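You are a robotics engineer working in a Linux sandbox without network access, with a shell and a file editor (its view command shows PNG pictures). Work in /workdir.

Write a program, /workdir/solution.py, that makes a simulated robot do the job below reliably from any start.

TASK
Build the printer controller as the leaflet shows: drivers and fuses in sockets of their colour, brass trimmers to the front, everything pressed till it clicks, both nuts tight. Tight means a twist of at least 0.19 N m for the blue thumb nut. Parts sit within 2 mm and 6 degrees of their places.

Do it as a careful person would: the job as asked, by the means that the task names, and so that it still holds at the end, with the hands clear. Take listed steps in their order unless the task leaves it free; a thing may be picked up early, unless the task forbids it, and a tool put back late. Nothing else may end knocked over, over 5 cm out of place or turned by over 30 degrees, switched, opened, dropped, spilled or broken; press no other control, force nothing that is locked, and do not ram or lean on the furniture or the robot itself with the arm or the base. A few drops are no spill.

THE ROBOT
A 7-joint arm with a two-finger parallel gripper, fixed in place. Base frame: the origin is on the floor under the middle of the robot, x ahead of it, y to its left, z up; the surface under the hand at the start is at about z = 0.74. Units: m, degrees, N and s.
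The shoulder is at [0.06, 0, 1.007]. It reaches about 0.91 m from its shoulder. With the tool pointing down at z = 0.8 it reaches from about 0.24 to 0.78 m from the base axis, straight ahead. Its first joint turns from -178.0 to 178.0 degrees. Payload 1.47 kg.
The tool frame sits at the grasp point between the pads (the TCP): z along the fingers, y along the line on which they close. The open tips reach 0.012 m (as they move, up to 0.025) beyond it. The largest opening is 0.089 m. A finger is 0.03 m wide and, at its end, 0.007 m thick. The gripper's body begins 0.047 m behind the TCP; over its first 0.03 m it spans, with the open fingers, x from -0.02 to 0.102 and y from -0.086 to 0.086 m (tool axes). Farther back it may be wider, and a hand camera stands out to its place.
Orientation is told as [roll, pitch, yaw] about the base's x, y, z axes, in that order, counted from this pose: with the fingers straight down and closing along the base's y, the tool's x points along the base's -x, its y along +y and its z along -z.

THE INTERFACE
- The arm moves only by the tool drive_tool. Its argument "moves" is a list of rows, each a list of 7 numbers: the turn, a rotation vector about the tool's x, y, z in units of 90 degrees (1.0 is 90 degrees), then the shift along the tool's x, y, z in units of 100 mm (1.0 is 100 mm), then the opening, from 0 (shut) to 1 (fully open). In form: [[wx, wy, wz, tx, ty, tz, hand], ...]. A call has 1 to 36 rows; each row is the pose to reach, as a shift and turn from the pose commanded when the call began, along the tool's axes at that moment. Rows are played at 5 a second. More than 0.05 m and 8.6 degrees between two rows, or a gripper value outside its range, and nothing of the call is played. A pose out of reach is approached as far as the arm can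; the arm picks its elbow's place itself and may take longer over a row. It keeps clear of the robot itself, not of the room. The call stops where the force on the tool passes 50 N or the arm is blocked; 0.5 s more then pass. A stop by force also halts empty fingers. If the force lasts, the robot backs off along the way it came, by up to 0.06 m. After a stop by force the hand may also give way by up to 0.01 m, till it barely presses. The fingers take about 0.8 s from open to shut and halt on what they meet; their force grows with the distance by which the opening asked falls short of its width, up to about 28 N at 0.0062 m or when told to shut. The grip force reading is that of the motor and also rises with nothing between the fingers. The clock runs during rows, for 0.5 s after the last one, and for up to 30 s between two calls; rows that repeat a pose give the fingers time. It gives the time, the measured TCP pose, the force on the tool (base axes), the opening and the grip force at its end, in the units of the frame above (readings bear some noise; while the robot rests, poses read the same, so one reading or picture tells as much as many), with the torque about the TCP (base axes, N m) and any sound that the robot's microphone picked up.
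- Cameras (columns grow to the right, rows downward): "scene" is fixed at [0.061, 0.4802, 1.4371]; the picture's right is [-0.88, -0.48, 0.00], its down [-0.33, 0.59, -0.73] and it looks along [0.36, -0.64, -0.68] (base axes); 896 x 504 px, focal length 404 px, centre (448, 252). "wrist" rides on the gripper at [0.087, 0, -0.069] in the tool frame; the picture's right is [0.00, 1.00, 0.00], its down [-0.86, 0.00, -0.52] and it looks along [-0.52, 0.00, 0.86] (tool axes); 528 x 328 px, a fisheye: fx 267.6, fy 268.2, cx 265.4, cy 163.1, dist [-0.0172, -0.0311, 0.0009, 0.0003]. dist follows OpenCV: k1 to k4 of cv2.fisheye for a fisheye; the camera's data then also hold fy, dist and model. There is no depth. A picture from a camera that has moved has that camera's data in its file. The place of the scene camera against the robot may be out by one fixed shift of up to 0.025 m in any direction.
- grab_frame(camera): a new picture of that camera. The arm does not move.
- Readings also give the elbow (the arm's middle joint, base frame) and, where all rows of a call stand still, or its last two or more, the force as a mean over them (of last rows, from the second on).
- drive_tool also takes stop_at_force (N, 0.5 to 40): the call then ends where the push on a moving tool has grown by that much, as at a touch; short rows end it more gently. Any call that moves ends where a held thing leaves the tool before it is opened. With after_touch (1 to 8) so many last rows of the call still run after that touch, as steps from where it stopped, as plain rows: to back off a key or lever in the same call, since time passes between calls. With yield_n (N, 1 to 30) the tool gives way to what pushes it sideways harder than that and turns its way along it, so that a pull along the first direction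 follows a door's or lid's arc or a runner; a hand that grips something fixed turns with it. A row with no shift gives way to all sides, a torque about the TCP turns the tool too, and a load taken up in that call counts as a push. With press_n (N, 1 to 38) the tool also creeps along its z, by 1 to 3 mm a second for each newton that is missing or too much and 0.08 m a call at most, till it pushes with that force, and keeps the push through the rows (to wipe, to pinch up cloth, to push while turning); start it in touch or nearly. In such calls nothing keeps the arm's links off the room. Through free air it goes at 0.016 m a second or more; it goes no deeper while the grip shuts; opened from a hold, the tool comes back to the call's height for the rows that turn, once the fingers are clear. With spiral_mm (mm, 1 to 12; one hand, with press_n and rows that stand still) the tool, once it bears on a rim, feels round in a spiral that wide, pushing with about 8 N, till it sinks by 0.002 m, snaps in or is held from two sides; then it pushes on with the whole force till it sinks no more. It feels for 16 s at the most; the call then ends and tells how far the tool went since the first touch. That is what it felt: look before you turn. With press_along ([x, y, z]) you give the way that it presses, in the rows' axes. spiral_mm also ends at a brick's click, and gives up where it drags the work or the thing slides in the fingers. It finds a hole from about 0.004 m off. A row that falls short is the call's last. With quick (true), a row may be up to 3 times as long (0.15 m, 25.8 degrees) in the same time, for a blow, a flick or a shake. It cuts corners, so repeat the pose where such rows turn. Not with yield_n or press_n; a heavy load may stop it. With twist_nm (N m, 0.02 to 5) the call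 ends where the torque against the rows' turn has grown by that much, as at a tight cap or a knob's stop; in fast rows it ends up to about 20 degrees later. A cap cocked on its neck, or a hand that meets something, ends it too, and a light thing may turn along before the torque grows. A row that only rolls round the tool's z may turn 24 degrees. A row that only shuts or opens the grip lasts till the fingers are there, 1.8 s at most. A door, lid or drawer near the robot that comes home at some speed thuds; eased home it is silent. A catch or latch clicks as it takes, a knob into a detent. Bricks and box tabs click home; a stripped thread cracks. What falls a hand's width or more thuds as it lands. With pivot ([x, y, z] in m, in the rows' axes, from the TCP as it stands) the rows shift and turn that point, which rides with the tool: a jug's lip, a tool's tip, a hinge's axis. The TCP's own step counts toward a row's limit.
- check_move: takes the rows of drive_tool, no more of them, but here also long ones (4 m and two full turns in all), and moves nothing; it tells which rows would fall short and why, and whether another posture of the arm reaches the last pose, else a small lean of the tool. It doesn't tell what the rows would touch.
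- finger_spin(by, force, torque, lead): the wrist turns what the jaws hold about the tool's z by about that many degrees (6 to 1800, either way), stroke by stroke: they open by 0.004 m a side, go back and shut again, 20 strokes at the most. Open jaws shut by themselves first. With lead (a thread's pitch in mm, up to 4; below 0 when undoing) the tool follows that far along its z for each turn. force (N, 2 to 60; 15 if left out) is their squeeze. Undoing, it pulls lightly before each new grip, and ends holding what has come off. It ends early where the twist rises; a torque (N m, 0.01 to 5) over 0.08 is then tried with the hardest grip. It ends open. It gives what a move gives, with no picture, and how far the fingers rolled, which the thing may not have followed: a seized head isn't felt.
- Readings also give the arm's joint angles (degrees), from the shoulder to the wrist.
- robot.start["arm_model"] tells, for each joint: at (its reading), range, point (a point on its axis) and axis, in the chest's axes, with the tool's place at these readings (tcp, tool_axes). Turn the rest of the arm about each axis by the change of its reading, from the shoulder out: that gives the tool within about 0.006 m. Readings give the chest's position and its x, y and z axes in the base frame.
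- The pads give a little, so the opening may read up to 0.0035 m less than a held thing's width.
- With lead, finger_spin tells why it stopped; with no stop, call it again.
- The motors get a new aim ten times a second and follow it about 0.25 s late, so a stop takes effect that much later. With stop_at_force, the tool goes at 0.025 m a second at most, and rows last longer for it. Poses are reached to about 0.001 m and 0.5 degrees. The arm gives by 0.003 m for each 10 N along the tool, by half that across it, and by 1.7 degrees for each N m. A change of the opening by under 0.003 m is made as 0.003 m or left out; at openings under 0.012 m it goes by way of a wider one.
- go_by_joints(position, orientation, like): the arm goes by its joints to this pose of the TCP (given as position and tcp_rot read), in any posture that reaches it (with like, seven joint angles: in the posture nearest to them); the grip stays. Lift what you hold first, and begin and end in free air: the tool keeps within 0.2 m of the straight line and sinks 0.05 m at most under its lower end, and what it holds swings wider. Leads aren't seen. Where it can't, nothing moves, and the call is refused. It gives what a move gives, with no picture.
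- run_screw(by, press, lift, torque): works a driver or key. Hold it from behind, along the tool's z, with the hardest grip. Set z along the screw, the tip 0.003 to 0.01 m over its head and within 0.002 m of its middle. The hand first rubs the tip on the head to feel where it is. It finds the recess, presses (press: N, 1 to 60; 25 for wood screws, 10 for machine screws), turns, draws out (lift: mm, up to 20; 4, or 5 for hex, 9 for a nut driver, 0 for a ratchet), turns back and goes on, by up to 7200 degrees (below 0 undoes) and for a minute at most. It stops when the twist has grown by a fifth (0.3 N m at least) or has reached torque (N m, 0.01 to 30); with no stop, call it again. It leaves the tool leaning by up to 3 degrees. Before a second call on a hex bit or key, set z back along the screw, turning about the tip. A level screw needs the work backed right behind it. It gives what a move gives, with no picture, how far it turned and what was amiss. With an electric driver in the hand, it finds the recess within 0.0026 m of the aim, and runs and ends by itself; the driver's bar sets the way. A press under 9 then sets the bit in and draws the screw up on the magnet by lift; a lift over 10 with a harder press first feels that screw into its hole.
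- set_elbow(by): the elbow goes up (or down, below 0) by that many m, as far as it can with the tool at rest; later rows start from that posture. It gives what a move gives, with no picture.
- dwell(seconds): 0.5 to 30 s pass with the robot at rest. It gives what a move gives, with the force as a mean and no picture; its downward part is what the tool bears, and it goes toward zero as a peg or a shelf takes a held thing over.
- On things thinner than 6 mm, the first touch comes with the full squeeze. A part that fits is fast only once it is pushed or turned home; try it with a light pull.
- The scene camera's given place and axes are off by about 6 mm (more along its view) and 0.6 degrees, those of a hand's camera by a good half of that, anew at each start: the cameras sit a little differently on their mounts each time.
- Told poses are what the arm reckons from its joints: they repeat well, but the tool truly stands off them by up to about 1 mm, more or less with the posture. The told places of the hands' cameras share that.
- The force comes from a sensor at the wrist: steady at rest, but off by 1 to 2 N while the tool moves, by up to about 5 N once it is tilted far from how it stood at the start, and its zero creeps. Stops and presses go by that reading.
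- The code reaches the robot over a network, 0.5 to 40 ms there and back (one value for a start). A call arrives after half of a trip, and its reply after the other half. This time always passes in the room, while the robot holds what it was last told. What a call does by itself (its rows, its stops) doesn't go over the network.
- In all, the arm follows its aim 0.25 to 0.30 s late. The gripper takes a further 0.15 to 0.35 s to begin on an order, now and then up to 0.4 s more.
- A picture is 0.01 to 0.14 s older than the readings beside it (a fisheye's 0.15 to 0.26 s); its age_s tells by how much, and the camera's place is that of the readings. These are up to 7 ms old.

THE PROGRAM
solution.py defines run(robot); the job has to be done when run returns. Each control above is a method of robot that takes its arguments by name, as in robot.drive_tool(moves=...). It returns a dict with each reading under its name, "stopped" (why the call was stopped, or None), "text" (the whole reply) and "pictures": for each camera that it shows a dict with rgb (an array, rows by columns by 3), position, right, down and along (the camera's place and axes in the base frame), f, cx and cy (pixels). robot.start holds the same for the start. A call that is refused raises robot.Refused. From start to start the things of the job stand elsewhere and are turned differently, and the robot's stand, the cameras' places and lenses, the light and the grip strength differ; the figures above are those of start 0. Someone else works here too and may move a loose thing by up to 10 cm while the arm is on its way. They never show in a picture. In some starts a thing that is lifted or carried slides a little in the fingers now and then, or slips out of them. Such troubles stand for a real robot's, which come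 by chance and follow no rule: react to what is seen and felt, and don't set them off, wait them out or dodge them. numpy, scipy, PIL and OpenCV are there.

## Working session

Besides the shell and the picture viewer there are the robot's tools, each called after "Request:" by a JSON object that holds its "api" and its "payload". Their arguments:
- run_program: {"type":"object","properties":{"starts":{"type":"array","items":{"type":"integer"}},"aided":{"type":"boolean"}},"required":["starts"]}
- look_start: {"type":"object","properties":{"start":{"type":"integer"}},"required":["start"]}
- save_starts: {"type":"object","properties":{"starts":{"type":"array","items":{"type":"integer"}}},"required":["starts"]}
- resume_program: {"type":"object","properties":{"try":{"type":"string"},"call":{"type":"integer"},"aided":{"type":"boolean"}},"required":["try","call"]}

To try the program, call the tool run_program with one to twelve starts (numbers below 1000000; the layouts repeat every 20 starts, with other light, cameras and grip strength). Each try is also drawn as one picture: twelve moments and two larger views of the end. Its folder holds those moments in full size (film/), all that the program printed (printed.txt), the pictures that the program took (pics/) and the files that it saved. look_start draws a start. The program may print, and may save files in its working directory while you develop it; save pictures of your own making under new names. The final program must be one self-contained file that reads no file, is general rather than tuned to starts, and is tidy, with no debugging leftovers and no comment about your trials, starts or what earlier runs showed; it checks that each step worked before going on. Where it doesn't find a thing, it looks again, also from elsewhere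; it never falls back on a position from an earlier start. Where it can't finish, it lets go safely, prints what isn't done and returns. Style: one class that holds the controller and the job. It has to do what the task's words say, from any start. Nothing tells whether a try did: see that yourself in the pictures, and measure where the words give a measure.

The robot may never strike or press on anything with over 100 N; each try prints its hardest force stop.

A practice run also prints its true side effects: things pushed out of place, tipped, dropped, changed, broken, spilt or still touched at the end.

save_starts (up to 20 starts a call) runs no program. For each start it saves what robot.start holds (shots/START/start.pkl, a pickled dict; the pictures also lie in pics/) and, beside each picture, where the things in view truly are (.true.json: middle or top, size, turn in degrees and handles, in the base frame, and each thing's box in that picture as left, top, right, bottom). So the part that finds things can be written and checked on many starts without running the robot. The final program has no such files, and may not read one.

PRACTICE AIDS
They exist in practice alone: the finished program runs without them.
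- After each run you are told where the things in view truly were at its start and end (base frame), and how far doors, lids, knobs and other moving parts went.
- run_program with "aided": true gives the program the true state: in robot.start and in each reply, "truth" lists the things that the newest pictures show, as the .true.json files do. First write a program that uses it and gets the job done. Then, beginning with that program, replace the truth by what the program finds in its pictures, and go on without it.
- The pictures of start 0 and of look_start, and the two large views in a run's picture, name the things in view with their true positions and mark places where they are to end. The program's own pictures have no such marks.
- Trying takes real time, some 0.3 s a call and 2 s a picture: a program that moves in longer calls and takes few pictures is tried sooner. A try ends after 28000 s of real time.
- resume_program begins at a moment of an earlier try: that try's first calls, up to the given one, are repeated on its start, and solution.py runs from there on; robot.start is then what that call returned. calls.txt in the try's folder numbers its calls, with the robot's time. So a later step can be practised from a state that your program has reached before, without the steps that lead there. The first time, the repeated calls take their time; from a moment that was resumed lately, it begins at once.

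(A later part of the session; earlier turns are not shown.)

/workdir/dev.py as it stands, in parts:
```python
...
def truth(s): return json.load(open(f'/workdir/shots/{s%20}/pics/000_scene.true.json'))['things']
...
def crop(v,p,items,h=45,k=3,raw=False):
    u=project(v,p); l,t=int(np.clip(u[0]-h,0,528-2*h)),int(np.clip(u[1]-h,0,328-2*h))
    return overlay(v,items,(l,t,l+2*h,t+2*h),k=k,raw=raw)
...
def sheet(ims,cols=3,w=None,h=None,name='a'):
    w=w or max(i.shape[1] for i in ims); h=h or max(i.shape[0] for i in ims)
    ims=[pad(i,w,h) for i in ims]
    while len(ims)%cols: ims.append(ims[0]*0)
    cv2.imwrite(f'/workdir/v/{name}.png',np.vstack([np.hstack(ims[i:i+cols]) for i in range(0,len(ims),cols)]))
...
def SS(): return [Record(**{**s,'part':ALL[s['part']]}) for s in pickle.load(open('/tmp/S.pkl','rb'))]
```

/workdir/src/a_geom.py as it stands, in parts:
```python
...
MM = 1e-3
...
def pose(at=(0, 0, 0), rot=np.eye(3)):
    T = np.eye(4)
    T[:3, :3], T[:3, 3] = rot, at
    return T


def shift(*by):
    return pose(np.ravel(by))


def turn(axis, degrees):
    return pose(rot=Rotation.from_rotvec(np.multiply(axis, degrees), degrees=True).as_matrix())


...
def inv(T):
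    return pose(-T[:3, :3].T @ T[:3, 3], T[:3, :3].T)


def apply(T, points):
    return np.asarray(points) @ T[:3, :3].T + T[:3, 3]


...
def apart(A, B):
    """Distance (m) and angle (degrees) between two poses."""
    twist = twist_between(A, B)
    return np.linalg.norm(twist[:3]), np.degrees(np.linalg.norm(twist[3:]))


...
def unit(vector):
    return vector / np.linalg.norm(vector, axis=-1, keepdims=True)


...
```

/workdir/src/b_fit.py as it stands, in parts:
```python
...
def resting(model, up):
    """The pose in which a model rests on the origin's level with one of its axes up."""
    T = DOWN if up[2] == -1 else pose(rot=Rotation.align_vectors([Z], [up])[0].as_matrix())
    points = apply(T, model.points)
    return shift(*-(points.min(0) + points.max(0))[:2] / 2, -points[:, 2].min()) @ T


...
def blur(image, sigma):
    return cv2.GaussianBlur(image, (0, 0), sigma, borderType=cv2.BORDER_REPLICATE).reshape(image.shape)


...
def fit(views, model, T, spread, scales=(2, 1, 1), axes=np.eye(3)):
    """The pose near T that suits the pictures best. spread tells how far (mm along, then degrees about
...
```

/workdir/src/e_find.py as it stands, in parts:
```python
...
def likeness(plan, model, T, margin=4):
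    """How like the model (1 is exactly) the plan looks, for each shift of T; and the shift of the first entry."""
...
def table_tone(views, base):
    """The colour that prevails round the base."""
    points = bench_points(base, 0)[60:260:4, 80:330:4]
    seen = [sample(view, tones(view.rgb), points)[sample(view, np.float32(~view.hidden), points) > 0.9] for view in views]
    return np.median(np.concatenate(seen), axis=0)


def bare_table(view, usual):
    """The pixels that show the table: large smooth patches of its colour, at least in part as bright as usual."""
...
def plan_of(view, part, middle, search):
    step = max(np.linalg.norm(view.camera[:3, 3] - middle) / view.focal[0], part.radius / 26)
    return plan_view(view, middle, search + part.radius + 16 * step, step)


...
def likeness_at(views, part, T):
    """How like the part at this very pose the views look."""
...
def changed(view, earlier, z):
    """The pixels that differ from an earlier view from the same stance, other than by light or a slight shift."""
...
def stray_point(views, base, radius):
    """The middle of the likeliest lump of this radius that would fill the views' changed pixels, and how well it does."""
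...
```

```bash
cd /workdir; cat >> src/e_find.py <<'E'


def cut_out(view, usual):
    """The view with all that has not changed painted over as bare table."""
    keep = blur(np.float32(view.changed), 0.8)[..., None]
    table = np.exp((usual + 0.7 * usual.mean()) / 1.7) - 0.05
    return Record(**{**vars(view), "rgb": np.float32(view.rgb * keep + table * (1 - keep))})


def tumbled_pose(views, cut, part, middle):
    """The pose of a part that lies anyhow round a point. cut are the views with their background painted over."""
    ups = [up for up in itertools.product((-1, 0, 1), repeat=3) if any(up) and (part.period == 360 or up[:2] >= (0, 0))]
    poses = [shift(middle) @ turn(Z, yaw) @ pose(rot=resting(part.model, unit(np.array(up)))[:3, :3]) @ shift(-part.middle)
             for up in ups for yaw in range(0, 360 if any(up[:2]) else part.period, 20)]
    plans = [plan_of(view, part, middle, 0) for view in cut]
    scores = [np.mean([likeness(plan, part.model, T)[0].max() for plan in plans]) for T in poses]
    tried, found = [], []
    for T in (poses[i] for i in np.argsort(scores)[::-1]):
        if len(tried) < 12 and all(apart(T, S)[1] > 35 for S in tried):
            tried.append(T)
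            if result := fit(views, part.model, T, (3, 3, 4, 15, 15, 15), (3, 2, 1, 1)):
                result.likeness = likeness_at(cut, part, result.pose)
                found.append(result)
    return sorted(found, key=lambda result: -result.score - result.likeness)
E
cat > t.py <<'E'
from dev import *
S=SS(); ims=[]
for k in map(int,sys.argv[1:]):
    s=S[k]
    t=time.time(); usual=table_tone(s.after,s.base)
    for v,o in zip(s.after,s.before): v.changed=changed(v,o,0.758)&~bare_table(v,usual)
    p,q=stray_point(s.after,s.base,s.part.radius); p[2]=max(p[2],0.747)
    cut=[cut_out(v,usual) for v in s.after]
    R=tumbled_pose(s.after,cut,s.part,p)
    print(k,s.part.name,s.truth and s.truth['tilt'],round(time.time()-t),*[(None if s.at is None else np.round(apply(inv(s.base)@r.pose,s.part.middle)/MM-s.at),round(np.degrees(np.arccos(r.pose[2,2]))),round(float(r.score),2),round(r.likeness,2)) for r in R[:3]])
    ims+=[crop(s.after[j],p,[(s.part.model,R[0].pose)],h=32,k=3) for j in (0,2,3)]+[crop(cut[1],p,[],h=32,k=3,raw=True)]
sheet(ims,8)
E
python t.py 0 1 2 4 8 10 11 12 14 21 22 33 34 35 | sed 's/array//g'
```

```text
0 red driver 8 15 (([ 0., -1., -0.]), 7, 0.67, 0.6) (([ 0., -1., -0.]), 7, 0.67, 0.6) (([ 0., -1., -0.]), 8, 0.66, 0.6)
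1 purple driver 21 15 (([ 0., -1., -1.]), 19, 0.64, 0.6) (([ 0., -1., -1.]), 20, 0.64, 0.6) (([ 0., -1., -1.]), 19, 0.63, 0.61)
2 heat sink 135 8 (([-0., -1., -1.]), 123, 0.16, 0.17) (([ 0., -2., -2.]), 95, 0.15, 0.12) (([ 0., -1., -1.]), 131, 0.13, 0.12)
4 red driver 21 15 (([-0.,  0., -1.]), 20, 0.67, 0.7) (([-0.,  0., -1.]), 20, 0.67, 0.7) (([ 0.,  0., -0.]), 19, 0.64, 0.7)
8 red fuse 90 9 (([ 0., -1.,  0.]), 91, 0.7, 0.73) (([ 0., -1.,  0.]), 91, 0.7, 0.73) (([ 1., -1.,  0.]), 90, 0.7, 0.73)
10 terminal block 90 10 (([ 0., -0.,  0.]), 90, 0.54, 0.75) (([ 0., -0.,  0.]), 90, 0.54, 0.75) (([ 1., -1.,  0.]), 92, 0.2, 0.68)
11 fan 9 17 (([-0., -1., -0.]), 9, 0.51, 0.77) (([-0., -1., -0.]), 9, 0.5, 0.77) (([-0., -1., -0.]), 9, 0.5, 0.77)
12 thumb nut None 11 (None, 2, 0.47, 0.74) (None, 2, 0.47, 0.74) (None, 3, 0.46, 0.74)
14 red driver 24 18 (([ 1.,  1., -0.]), 24, 0.65, 0.77) (([ 1.,  1., -0.]), 23, 0.64, 0.77) (([ 1.,  1., -1.]), 22, 0.65, 0.76)
21 terminal block 81 9 (([ 1.,  3., -2.]), 81, 0.31, 0.71) (([ 1.,  3., -2.]), 82, 0.31, 0.7) (([ 3.,  3., -2.]), 106, 0.17, 0.62)
22 fan None 16 (None, 11, 0.5, 0.84) (None, 11, 0.49, 0.84) (None, 11, 0.49, 0.84)
33 terminal block 0 9 (([-1.,  1.,  1.]), 9, 0.53, 0.63) (([ 1., -2.,  0.]), 18, 0.37, 0.54) (([-2., -2.,  1.]), 19, 0.35, 0.53)
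34 thumb nut None 11 (None, 31, 0.35, 0.73) (None, 31, 0.33, 0.73) (None, 31, 0.34, 0.73)
35 thumb nut None 10 (None, 4, 0.65, 0.69) (None, 4, 0.65, 0.69) (None, 4, 0.65, 0.69)
```

View /workdir/v/a.png

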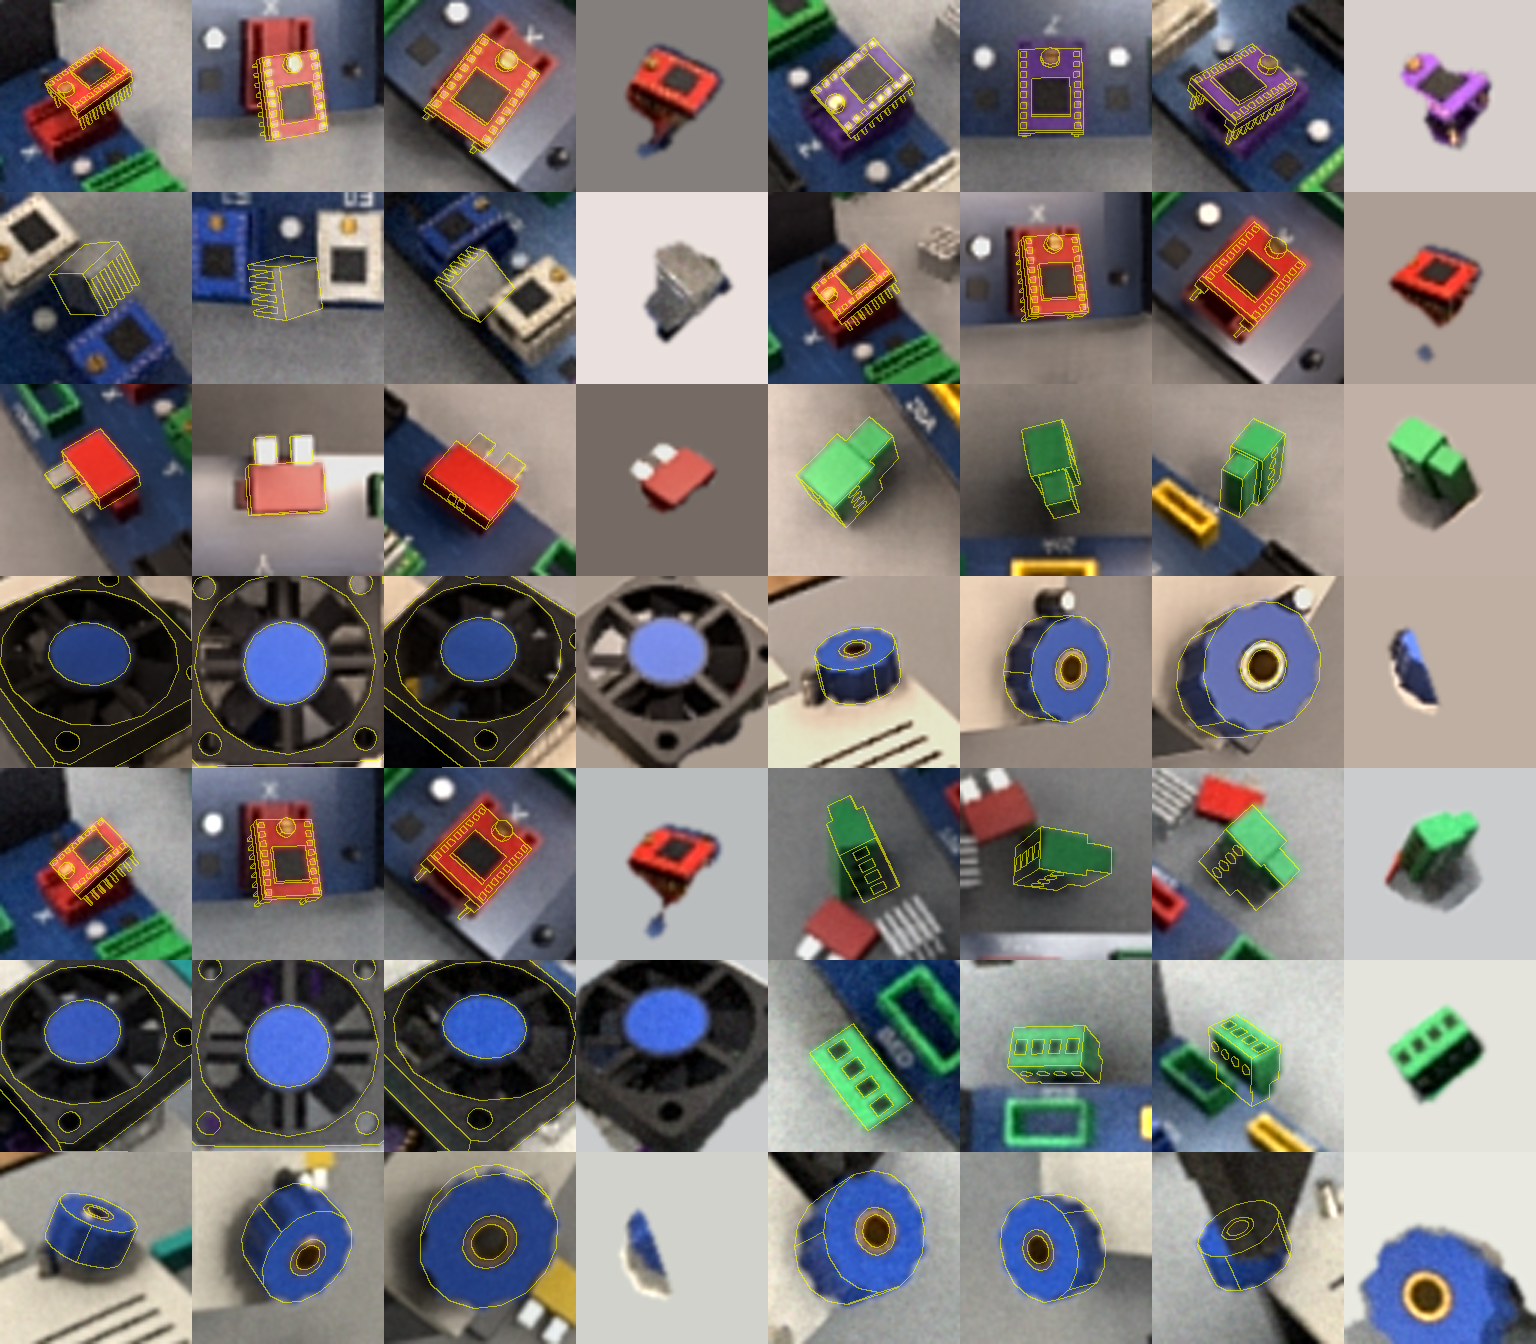

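```bash
cd /workdir; wc -l src/*; cat src/a_geom.py src/b_fit.py src/c_parts.py
```

```text
  124 src/a_geom.py
  249 src/b_fit.py
  166 src/c_parts.py
  210 src/d_arm.py
  282 src/e_find.py
  640 src/f_class.py
  118 src/z_dev.py
 1789 total
import contextlib
import functools
import itertools
from types import SimpleNamespace as Record

import cv2
import numpy as np
from scipy.ndimage import gaussian_filter, maximum_filter1d
from scipy.optimize import least_squares
from scipy.spatial.transform import Rotation

MM = 1e-3
X, Y, Z = np.eye(3)


# ---------------------------------------------------------------- poses (4 x 4, metres)

def pose(at=(0, 0, 0), rot=np.eye(3)):
    T = np.eye(4)
    T[:3, :3], T[:3, 3] = rot, at
    return T


def shift(*by):
    return pose(np.ravel(by))


def turn(axis, degrees):
    return pose(rot=Rotation.from_rotvec(np.multiply(axis, degrees), degrees=True).as_matrix())


DOWN = turn(X, 180)


def inv(T):
    return pose(-T[:3, :3].T @ T[:3, 3], T[:3, :3].T)


def apply(T, points):
    return np.asarray(points) @ T[:3, :3].T + T[:3, 3]


def nudge(T, twist):
    """T shifted along the outer axes and turned about its own origin."""
    return pose(T[:3, 3] + twist[:3], Rotation.from_rotvec(twist[3:]).as_matrix() @ T[:3, :3])


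def twist_between(A, B):
    """The twist that nudges A into B."""
    return np.r_[B[:3, 3] - A[:3, 3], Rotation.from_matrix(B[:3, :3] @ A[:3, :3].T).as_rotvec()]


def apart(A, B):
    """Distance (m) and angle (degrees) between two poses."""
    twist = twist_between(A, B)
    return np.linalg.norm(twist[:3]), np.degrees(np.linalg.norm(twist[3:]))


def heading(vector):
    return np.degrees(np.arctan2(vector[1], vector[0]))


def level(T, z):
    """T set level at a height."""
    return shift(*T[:2, 3], z) @ turn(Z, heading(T[:3, 0]))


def wrap(degrees):
    return (degrees + 180) % 360 - 180


def unit(vector):
    return vector / np.linalg.norm(vector, axis=-1, keepdims=True)


# ---------------------------------------------------------------- views (a fisheye, or with no lens a pinhole)

def project(view, points):
    """Pixels of points in the base frame."""
    p = apply(inv(view.camera), points)
    r = np.hypot(p[..., 0], p[..., 1]) + 1e-12
    angle = np.minimum(np.arctan2(r, p[..., 2]), 1.5)
    bent = np.tan(angle) if view.lens is None else angle * np.polyval(view.lens, angle ** 2)
    return view.centre + view.focal * p[..., :2] * (bent / r)[..., None]


def rays(view, pixels):
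    """Unit directions in the base frame through pixels."""
    p = (np.asarray(pixels, float) - view.centre) / view.focal
    bent = np.hypot(p[..., 0], p[..., 1]) + 1e-12
    angle = np.arctan(bent)
    for _ in range(0 if view.lens is None else 6):
        angle = np.minimum(bent / np.polyval(view.lens, angle ** 2), 1.5)
    local = np.concatenate([p * (np.sin(angle) / bent)[..., None], np.cos(angle)[..., None]], -1)
    return local @ view.camera[:3, :3].T


def on_level(view, pixels, z):
    """Where the rays through pixels meet the level z."""
    ray, eye = rays(view, pixels), view.camera[:3, 3]
    return eye + ray * ((z - eye[2]) / np.minimum(ray[..., 2], -0.05))[..., None]


def sample(view, image, points, outside=0):
    """What an image of this view shows at a grid of points."""
    uv = project(view, points).astype(np.float32)
    return cv2.remap(image, uv[..., 0], uv[..., 1], cv2.INTER_LINEAR, borderValue=(outside,) * 3)


def pixel_grid(size):
    return np.dstack(np.meshgrid(np.arange(size[0]), np.arange(size[1])))


def plan_view(view, middle, half, step):
    """The view as a camera in its place, looking straight down, would show a square round middle."""
    eye, n = view.camera[:3, 3], int(2 * half / step)
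    plan = Record(camera=shift(eye) @ DOWN, focal=(eye[2] - middle[2]) / step, lens=None, size=(n, n), step=step,
                  centre=(n - 1) / 2 + (eye - middle)[:2] * (1, -1) / step)
    points = on_level(plan, pixel_grid(plan.size), middle[2])
    coarser = step * view.focal[0] / np.linalg.norm(eye - middle)
    plan.rgb = sample(view, blur(view.rgb, 0.4 * coarser), points)
    plan.hidden = sample(view, view.hidden.astype(np.float32), points, outside=1) > 0
    plan.softness = np.hypot(view.softness / coarser, 0.4)
    return plan

# ---------------------------------------------------------------- solid models

def prism(paint, outline, low, high, axis=2):
    """A solid over an anticlockwise outline, from low to high along an axis (all in mm)."""
    outline = np.asarray(outline, float)
    ring = [np.roll(np.c_[outline, np.full(len(outline), h)], axis + 1, axis=1) * MM for h in (low, high)]
    faces = [ring[1], ring[0][::-1]]
    if high - low > 0.1:
        faces += [np.array([ring[0][i - 1], ring[0][i], ring[1][i], ring[1][i - 1]]) for i in range(len(outline))]
    return Record(paint=paint, faces=faces, low=ring[0].min(0), high=ring[1].max(0))


def block(paint, x, y, z):
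    """A box; a side is (from, to), or one length about zero."""
    x, y, z = (sorted(side) if np.ndim(side) else (-side / 2, side / 2) for side in (x, y, z))
    return prism(paint, [(x[0], y[0]), (x[1], y[0]), (x[1], y[1]), (x[0], y[1])], *z)


def rod(paint, at, across, span, axis=2):
    angles = np.linspace(0, 2 * np.pi, 16, endpoint=False)
    return prism(paint, np.add(at, across / 2 * np.c_[np.cos(angles), np.sin(angles)]), *span, axis)


def about(middle, length):
    return middle - length / 2, middle + length / 2


def mark(height):
    """The span of a flat mark on a face at this height."""
    return height, height + 0.02


def frame(paint, at, size, wall, z):
    """Four walls round a rectangular opening; size is taken over the walls."""
    (x, y), (w, d) = at, size
    return ([block(paint, about(x, w), about(y + s * (d - wall) / 2, wall), z) for s in (-1, 1)]
            + [block(paint, about(x + s * (w - wall) / 2, wall), about(y, d - 2 * wall), z) for s in (-1, 1)])


def build(solids):
    """A model to draw: faces of one paint that look the same way share a shade."""
    shades, faces, points = {}, [], []
    for index, solid in enumerate(solids):
        for corners in solid.faces:
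            after = np.roll(corners, -1, 0)
            normal = unit(np.cross(corners, after).sum(0))
            main = int(np.argmax(np.abs(normal) + [1e-6, 0, 0]))
            shade = shades.setdefault((solid.paint, "-+"[int(normal[main] > 0)] + "xyz"[main]), len(shades) + 1)
            first = len(points)
            for a, b in zip(corners, after):
                points += list(np.linspace(a, b, 1 + int(np.linalg.norm(b - a) / (8 * MM)), endpoint=False))
            faces.append((index, shade, slice(first, len(points)), normal, normal @ corners[0]))
    solid, shade, span, normal, offset = zip(*faces)
    return Record(points=np.array(points), solid=np.array(solid), shade=np.array((0,) + shade), span=span,
                  normal=np.array(normal), offset=np.array(offset), shades=shades,
                  low=np.array([s.low for s in solids]), high=np.array([s.high for s in solids]))


def resting(model, up):
    """The pose in which a model rests on the origin's level with one of its axes up."""
    T = DOWN if up[2] == -1 else pose(rot=Rotation.align_vectors([Z], [up])[0].as_matrix())
    points = apply(T, model.points)
    return shift(*-(points.min(0) + points.max(0))[:2] / 2, -points[:, 2].min()) @ T


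def back_to_front(model, eye):
    """The faces turned to the eye (in the model's frame), in the order in which to paint them."""
    low, high = model.low[:, None], model.high[:, None]
    below = high <= model.low + 1e-7
    above = low >= model.high - 1e-7
    cannot_hide = ((below & (eye >= high)) | (above & (eye <= low))).any(-1)
    hides = ~cannot_hide & cannot_hide.T
    waiting = hides.sum(1) - 0.1 * np.linalg.norm((model.low + model.high) / 2 - eye, axis=1)
    rank = np.zeros(len(waiting))
    for step in range(len(waiting)):
        solid = np.argmin(waiting)
        rank[solid], waiting[solid] = step, np.inf
        waiting -= hides[:, solid]
    facing = np.flatnonzero(model.normal @ eye > model.offset)
    return facing[np.argsort(rank[model.solid[facing]], kind="stable")]


def draw(view, model, T, window=None, fine=1):
    """Face numbers (0 is none) in a window (left, top, right, bottom) of the view."""
    left, top, right, bottom = window or (0, 0, *view.size)
    uv = project(view, apply(T, model.points))
    uv = np.round((((uv - (left, top) + 0.5) * fine) - 0.5) * 16).astype(np.int32)
    image = np.zeros(((bottom - top) * fine, (right - left) * fine), np.uint16)
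    for face in back_to_front(model, apply(inv(T), view.camera[:3, 3])):
        cv2.fillPoly(image, [uv[model.span[face]]], int(face) + 1, shift=4)
    return image


def window_round(view, points, margin):
    uv = project(view, points)
    low = np.clip(np.floor(uv.min(0) - margin), 0, view.size)
    high = np.clip(np.ceil(uv.max(0) + margin), 0, view.size)
    return tuple(int(v) for v in (*low, *high))


def grow(mask, by):
    disc = cv2.getStructuringElement(cv2.MORPH_ELLIPSE, (2 * by + 1,) * 2)
    return cv2.dilate(mask.astype(np.uint8), disc) > 0


def blur(image, sigma):
    return cv2.GaussianBlur(image, (0, 0), sigma, borderType=cv2.BORDER_REPLICATE).reshape(image.shape)


# ---------------------------------------------------------------- fitting a model to a picture

def coverage(view, model, faces, fine):
    """The share of each pixel that each shade covers, as blurred as the camera shows it."""
    h, w = faces.shape[0] // fine, faces.shape[1] // fine
    shade = model.shade[faces]
    present = np.flatnonzero(np.bincount(shade.ravel()))
    column = np.zeros(present[-1] + 1, int)
    column[present] = np.arange(len(present))
    cell = (np.arange(h * fine) // fine)[:, None] * w + np.arange(w * fine) // fine
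    count = np.bincount((cell * len(present) + column[shade]).ravel(), minlength=w * h * len(present))
    return present, blur(count.reshape(h, w, -1).astype(np.float32) / fine ** 2, view.softness)


def pixel_flow(view, model, T, faces, window, used):
    """How each used pixel of the drawn model moves with a twist of its pose."""
    left, top, right, bottom = window
    ray = rays(view, np.dstack(np.meshgrid(np.arange(left, right), np.arange(top, bottom))))
    eye = view.camera[:3, 3]
    normals = np.r_[[Z], model.normal @ T[:3, :3].T]
    gaps = np.r_[0, model.offset + normals[1:] @ (T[:3, 3] - eye)]
    depth = np.where(faces > 0, gaps[faces] / np.minimum((ray * normals[faces]).sum(-1), -1e-3), 9)
    depth = np.clip(depth, 0.02, 9).astype(np.float32)
    close, wide = (cv2.erode(depth, np.ones((size, size), np.uint8)) for size in (3, 25))
    point = eye + ray[used] * np.minimum(np.where(close < 9, close, wide), 1)[used, None]
    pixel = project(view, point)
    flow = np.stack([project(view, point + 1e-5 * axis) - pixel for axis in (X, Y, Z)], -1) / 1e-5
    return np.concatenate([flow, np.cross((point - T[:3, 3])[:, None], flow)], -1)


def compare(view, model, T, scale=1.0, tile=36):
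    """Draws the model at T and compares its edges with the picture's. Light and glare are unknown, so
    each shade gets the colour that suits the picture best, tile by tile.

    Gives the normal equations of a step of the pose, the shades' colours, and how much of the edges
    round the model is explained; None if too little of the model is in sight."""
    reach = int(2 + 2 * scale)
    window = left, top, right, bottom = window_round(view, apply(T, model.points), 2 * reach + 2)
    w, h = right - left, bottom - top
    if min(w, h) < 12:
        return None
    fine = 4 if w * h < 20000 else 3
    faces = draw(view, model, T, window, fine)
    coarse = faces[fine // 2::fine, fine // 2::fine]
    free = ~view.hidden[top:bottom, left:right]
    used = grow(coarse > 0, reach) & free
    if (used & (coarse > 0)).sum() < 30:
        return None
    present, cover = coverage(view, model, faces, fine)
    picture = view.rgb[top:bottom, left:right]
    weight = free.astype(np.float32)[..., None]
    near, far = (blur(weight, s * scale) + 1e-6 for s in (0.6, 2.2))

    def edges(image):
        image = blur(image * weight, 0.6 * scale)
        return image / near - blur(image, 2.12 * scale) / far

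    basis, seen, cover = edges(cover), edges(picture)[used], cover[used]
    row, col = np.nonzero(used)
    slope = np.stack([basis[row, np.minimum(col + 1, w - 1)] - basis[row, np.maximum(col - 1, 0)],
                      basis[np.minimum(row + 1, h - 1), col] - basis[np.maximum(row - 1, 0), col]], -1) / 2
    basis, area = basis[used], cover.sum(0)
    plain = (cover.T @ picture[used]) / (area[:, None] + 1e-3)
    flow = pixel_flow(view, model, T, coarse, window, used)

    size = tile * max(1, scale / 2)
    across, down = (max(1, int(length / size)) for length in (w, h))
    tiles = row * down // h * across + col * across // w
    information, pull, left_over, tint = np.zeros((6, 6)), np.zeros(6), 0.0, np.zeros_like(plain)
    for number in np.unique(tiles):
        here = tiles == number
        shades = np.abs(basis[here]).max(0) > 2e-3
        A, b = basis[here][:, shades], seen[here]
        trust = np.ones((len(b), 1))
        for _ in range(2):
            solver = np.linalg.inv((A * trust).T @ A + 0.01 * np.eye(shades.sum()))
            colours = solver @ ((A * trust).T @ b + 0.01 * plain[shades])
            miss = b - A @ colours
            error = (miss ** 2).sum(1)
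            trust = 1 / (1 + error / (6 * error.mean() + 1e-5))[:, None]
        jacobian = -(colours.T @ slope[here][:, shades]) @ flow[here]
        flat = jacobian.reshape(len(b), -1)
        jacobian = (flat - A @ (solver @ ((A * trust).T @ flat))).reshape(-1, 6)
        noise = 10 * scale ** 2 * (error.mean() + 0.1 * (b ** 2).sum(1).mean() + 2e-5)
        weighted = jacobian * np.repeat(trust, 3, 0) / noise
        information += weighted.T @ jacobian
        pull += weighted.T @ miss.ravel()
        left_over += error.sum()
        tint[shades] += cover[here][:, shades].sum(0)[:, None] * colours
    names = [next((name for name, n in model.shades.items() if n == shade), None) for shade in present]
    energy = float((seen ** 2).sum())
    return Record(pose=T, information=information, pull=pull, gain=energy - left_over, score=1 - left_over / energy,
                  colours=dict(zip(names, tint / (area[:, None] + 1e-3))), areas=dict(zip(names, area)),
                  sight=(used & (coarse > 0)).sum() / (coarse > 0).sum())


def fit(views, model, T, spread, scales=(2, 1, 1), axes=np.eye(3)):
    """The pose near T that suits the pictures best. spread tells how far (mm along, then degrees about
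    the given axes) it may be expected to lie off."""
    both = np.kron(np.eye(2), axes)
    prior = both @ np.diag(np.r_[np.multiply(spread[:3], MM), np.radians(spread[3:])] ** -2.0) @ both.T
    start = T
    for scale in scales:
        for _ in range(4):
            results = [result for view in views if (result := compare(view, model, T, scale))]
            if not results:
                return None
            information = sum(result.information for result in results)
            pull = sum(result.pull for result in results) - prior @ twist_between(start, T)
            step = np.linalg.solve(information + prior, pull)
            before, after = (project(views[0], apply(S, model.points)) for S in (T, nudge(T, step)))
            moved = np.abs(after - before).max()
            T = nudge(T, step * min(1, 3 * scale / (moved + 1e-9)))
            if moved < 0.12 * scale:
                break
    return Record(pose=T, information=information, score=np.mean([result.score for result in results]),
                  gain=sum(result.gain for result in results))


def solve_mount(views, model, T, mount, told):
    """The camera's mount and the pose of a level thing at T's height that make all views of it agree."""
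    arm_error = np.diag(np.r_[[0.3 * MM] * 3, [0.0015] * 3] ** 2)
    doubt = np.r_[[4 * MM] * 3, [0.008] * 3, 1, 1, 0.05 * MM, 0.001, 0.001, 1]
    for scales in ((4, 3, 2), (2, 1), (1,)):
        sightings = []
        for view in views:
            view.camera = view.tool @ mount
            result = fit([view], model, T, np.multiply((2, 2, 2, 0.4, 0.4, 0.4), scales[0]), scales)
            if result:
                weight = np.linalg.inv(np.linalg.inv(result.information + np.eye(6)) + arm_error)
                sightings.append((view.tool, inv(view.camera) @ result.pose, np.linalg.cholesky(weight).T))

        def misses(x):
            return np.concatenate([x / doubt] + [w @ twist_between(nudge(T, x[6:]), tool @ nudge(told, x[:6]) @ seen)
                                                 for tool, seen, w in sightings])

        x = least_squares(misses, np.zeros(12), x_scale=MM, loss="soft_l1").x
        mount, T = nudge(told, x[:6]), level(nudge(T, x[6:]), T[2, 3])
    return mount, T


# ---------------------------------------------------------------- the kit (mm; x right, y back, z up from the foot)

SIDES = (-1, 1)
DRIVER_COLOURS = ("red", "green", "purple", "white", "blue")
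DRIVER_X = (-68.2, -34.1, 0, 34.1, 68.2)
BACK_ROW, FRONT_ROW = 14.5, -17.8
FUSE_X = {"red": -37.5, "yellow": 37.5}
HEADER_X = (-74.5, 74.5)
STUD_X = (-108.6, 108.6)
SLOT_Y = 22
STAND, HOLDER_PLATE = 12 * MM, 4 * MM
NUT_PITCH, NUT_TWIST = 1.4, 0.25


def base_solids():
    solids = [block("slate", 205.2, 57.2, (0, 4.1))]
    for s in SIDES:
        solids += [block("slate", (s * 102.6, s * 114.8), 57.2, (0, 43)),
                   block("slate", (s * 114.8, s * 136.6), 24, (0, 4)),
                   rod("steel", (s * 127.4, 0), 8.7, (4, 5.8)),
                   rod("steel", (s * 108.6, 0), 4.8, (43, 58)),
                   rod("slate", (s * 92, 18), 4.5, (10, 16))]
    return solids + [rod("slate", (x, s * 18), 9.5, (4.1, 10)) for x in (-92, 0, 92) for s in SIDES]


def socket_solids(paint, x, y, crosswise=False):
    def bar(paint, offset, width, length, z):
        if crosswise:
            return block(paint, about(x, length), about(y + offset, width), z)
        return block(paint, about(x + offset, width), about(y, length), z)

    return ([bar(paint, 0, 7.6, 22.85, (1.6, 7.3))] + [bar(paint, s * 6.35, 5.1, 22.85, (1.6, 9.9)) for s in SIDES]
            + [bar("dark " + paint, s * 6.35, 2.4, 20.5, mark(9.9)) for s in SIDES])


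def board_solids():
    solids = [block("navy", 200, 58, (0, 1.6))] + [rod("black", (s * 91.6, 18), 4.4, mark(1.6)) for s in SIDES]
    for paint, x in zip(DRIVER_COLOURS, DRIVER_X):
        solids += socket_solids(paint, x, BACK_ROW)
    for x in (-51.2, -17.1, 17.1, 51.2):
        solids += [block("black", about(x, 5.6), about(19, 5.6), (1.6, 2.9)), rod("steel", (x, 8.1), 5.2, (1.6, 6))]
    for paint, x in FUSE_X.items():
        solids += [block(paint, about(x, 21.3), about(FRONT_ROW, 7.1), (1.6, 8.7)),
                   block("dark " + paint, about(x, 18.4), about(FRONT_ROW, 2.8), mark(8.7))]
    for x in HEADER_X:
        solids += frame("pine", (x, FRONT_ROW), (22.5, 11.4), 1.3, (1.6, 9.6))
    return solids + socket_solids("black", 0, FRONT_ROW, crosswise=True)


def cover_solids():
    solids = [block("white", 230, 58.2, (0, 3.9)), rod("teal", (0, 0), 31.8, mark(3.9))]
    solids += frame("white", (0, 0), (47.2, 47.2), 2.4, (3.9, 7.5))
    for s in SIDES:
        solids.append(rod("steel", (s * 108.5, 0), 7.2, mark(3.9)))
        solids += [block("black", about(s * (39 + 8 * i), 1.8), 36.2, mark(3.9)) for i in range(6)]
    return solids


def module_solids(paint):
    solids = [block(paint, 15.2, 20.3, (8.6, 10.1))]
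    for s in SIDES:
        solids.append(block("black", about(s * 6.35, 2.5), 20.3, (6, 8.6)))
        for y in (np.arange(8) - 3.5) * 2.54:
            solids += [block("brass", about(s * 6.35, 0.7), about(y, 0.7), (0, 6)),
                       block("brass", about(s * 6.35, 1.2), about(y, 1.2), mark(10.1))]
    return solids


def driver_solids(paint):
    return module_solids(paint) + [block("black", 9, about(2, 9), (10.1, 11.1)),
                                   rod("brass", (0, -7.8), 4.3, (10.1, 11.7))]


def radio_solids():
    return module_solids("black") + [block("steel", 9.8, 13.7, (10.1, 12.8))]


def sink_solids():
    return ([block("metal", 13, 13, (0, 2.4)), block("dark metal", 13, 13, mark(2.4))]
            + [block("metal", about(i * 2.975, 1.1), 13, (2.42, 11.6)) for i in range(-2, 3)])


def fuse_solids(paint):
    return ([block(paint, 18.8, 5, (7, 19))] + [block("steel", about(s * 4.6, 5.2), 0.8, (0, 7)) for s in SIDES]
            + [block("dark " + paint, about(s * 1.3, 1.8), 3, mark(19)) for s in SIDES])


def terminal_solids():
    solids = [block("green", 21, 11, (8, 21)), block("green", 18, 7, (0, 8))]
    for x in (np.arange(4) - 1.5) * 5.05:
        solids += [rod("steel", (15, x), 3.1, span, axis=1) for span in ((-5.52, -5.5), mark(5.5))]
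        solids.append(block("black", about(x, 3), 3.8, mark(21)))
    return solids


def fan_solids():
    corners = [(18, -20), (20, -18), (20, 18), (18, 20), (-18, 20), (-20, 18), (-20, -18), (-18, -20)]
    return ([prism("black", corners, 0, 10), rod("dark black", (0, 0), 36, mark(10)),
             rod("blue", (0, 0), 16.4, mark(10.03))]
            + [rod("slate", (x * 15.6, y * 15.6), 4.4, mark(10)) for x in SIDES for y in SIDES])


def nut_solids():
    return [rod("blue", (0, 0), 24.5, (0, 12)), rod("brass", (0, 0), 9.4, mark(12)),
            rod("black", (0, 0), 6.3, mark(12.03))]


def holder_solids():
    solids = [block("ivory", 31.2, 71.8, (0, 4))]
    for s in SIDES:
        solids += [block("ivory", 22, about(s * SLOT_Y, 7.5), (4, 12)),
                   block("dark ivory", 17, about(s * SLOT_Y, 3), mark(12))]
    return solids


class Part(Record):
    __eq__, __hash__ = object.__eq__, object.__hash__


def kind(name, solids, period, tips, entry, rests=(Z,), falls=(-Z, X, Y), shank=16.3, stand=0):
    """A kind of part. It looks the same after a turn by period. rests are the axes that may point up as it lies
    ready, falls those that may after a mishap. The fingertips reach down to the height tips on it, or to shank
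    when it is taken lying. It meets its place at entry over its seat. Upright, it waits at the height stand."""
    model = build(solids)
    low, high = model.points.min(0), model.points.max(0)

    def lying(ups):
        return [(shift(0, 0, stand * MM), period) if up is Z else (resting(model, up), period if up[2] == -1 else 360)
                for up in ups]

    return Part(name=name, model=model, paint=solids[0].paint, size=high - low, middle=(low + high) / 2,
                radius=np.linalg.norm(high - low) / 2, period=period, rests=lying(rests), falls=lying(falls),
                tips=tips * MM, entry=entry * MM, shank=shank * MM, stand=stand * MM)


BASE = build(base_solids())
HOLDER = kind("fuse holder", holder_solids(), 180, 0, 0)
BOARD = kind("board", board_solids(), 360, -4, 5, stand=12)
COVER = kind("cover", cover_solids(), 180, -4, 15, stand=12)
DRIVERS = [kind(paint + " driver", driver_solids(paint), 360, 5.6, 6, falls=(-Z, X, -X, Y, -Y)) for paint in DRIVER_COLOURS]
SINK = kind("heat sink", sink_solids(), 180, 3, 2)
FUSES = [kind(paint + " fuse", fuse_solids(paint), 180, 10, 5, (Z, Y), (Y + 0.4 * Z, Y - 0.4 * Z, -Z, X), 12.5, 5)
         for paint in FUSE_X]
RADIO = kind("radio module", radio_solids(), 180, 5.6, 6)
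TERMINAL = kind("terminal block", terminal_solids(), 180, 11, 7, (Z, Y), (-Z, X))
FAN = kind("fan", fan_solids(), 90, 5, 4)
NUT = kind("thumb nut", nut_solids(), 30, 3, 7)
SMALL_PARTS = [*DRIVERS, SINK, *FUSES, RADIO, TERMINAL, FAN, NUT]


def leaflet():
    """The steps in their order: a part and its seat on the base."""
    def on_board(x, y, z):
        return shift(x * MM, y * MM, (11 + z) * MM)

    return [(BOARD, on_board(0, 0, 0)),
            *((driver, on_board(x, BACK_ROW, 4.2)) for driver, x in zip(DRIVERS, DRIVER_X)),
            *((SINK, on_board(x, BACK_ROW + 2, 15.4)) for x in DRIVER_X),
            *((fuse, on_board(x, FRONT_ROW, 4.2)) for fuse, x in zip(FUSES, FUSE_X.values())),
            (RADIO, on_board(0, FRONT_ROW, 4.2) @ turn(Z, 90)),
            *((TERMINAL, on_board(x, FRONT_ROW, 2.6)) for x in HEADER_X),
            (COVER, shift(0, 0, 43.8 * MM)),
            (FAN, shift(0, 0, 48 * MM)),
            *((NUT, shift(x * MM, 0, 48 * MM)) for x in STUD_X)]
```

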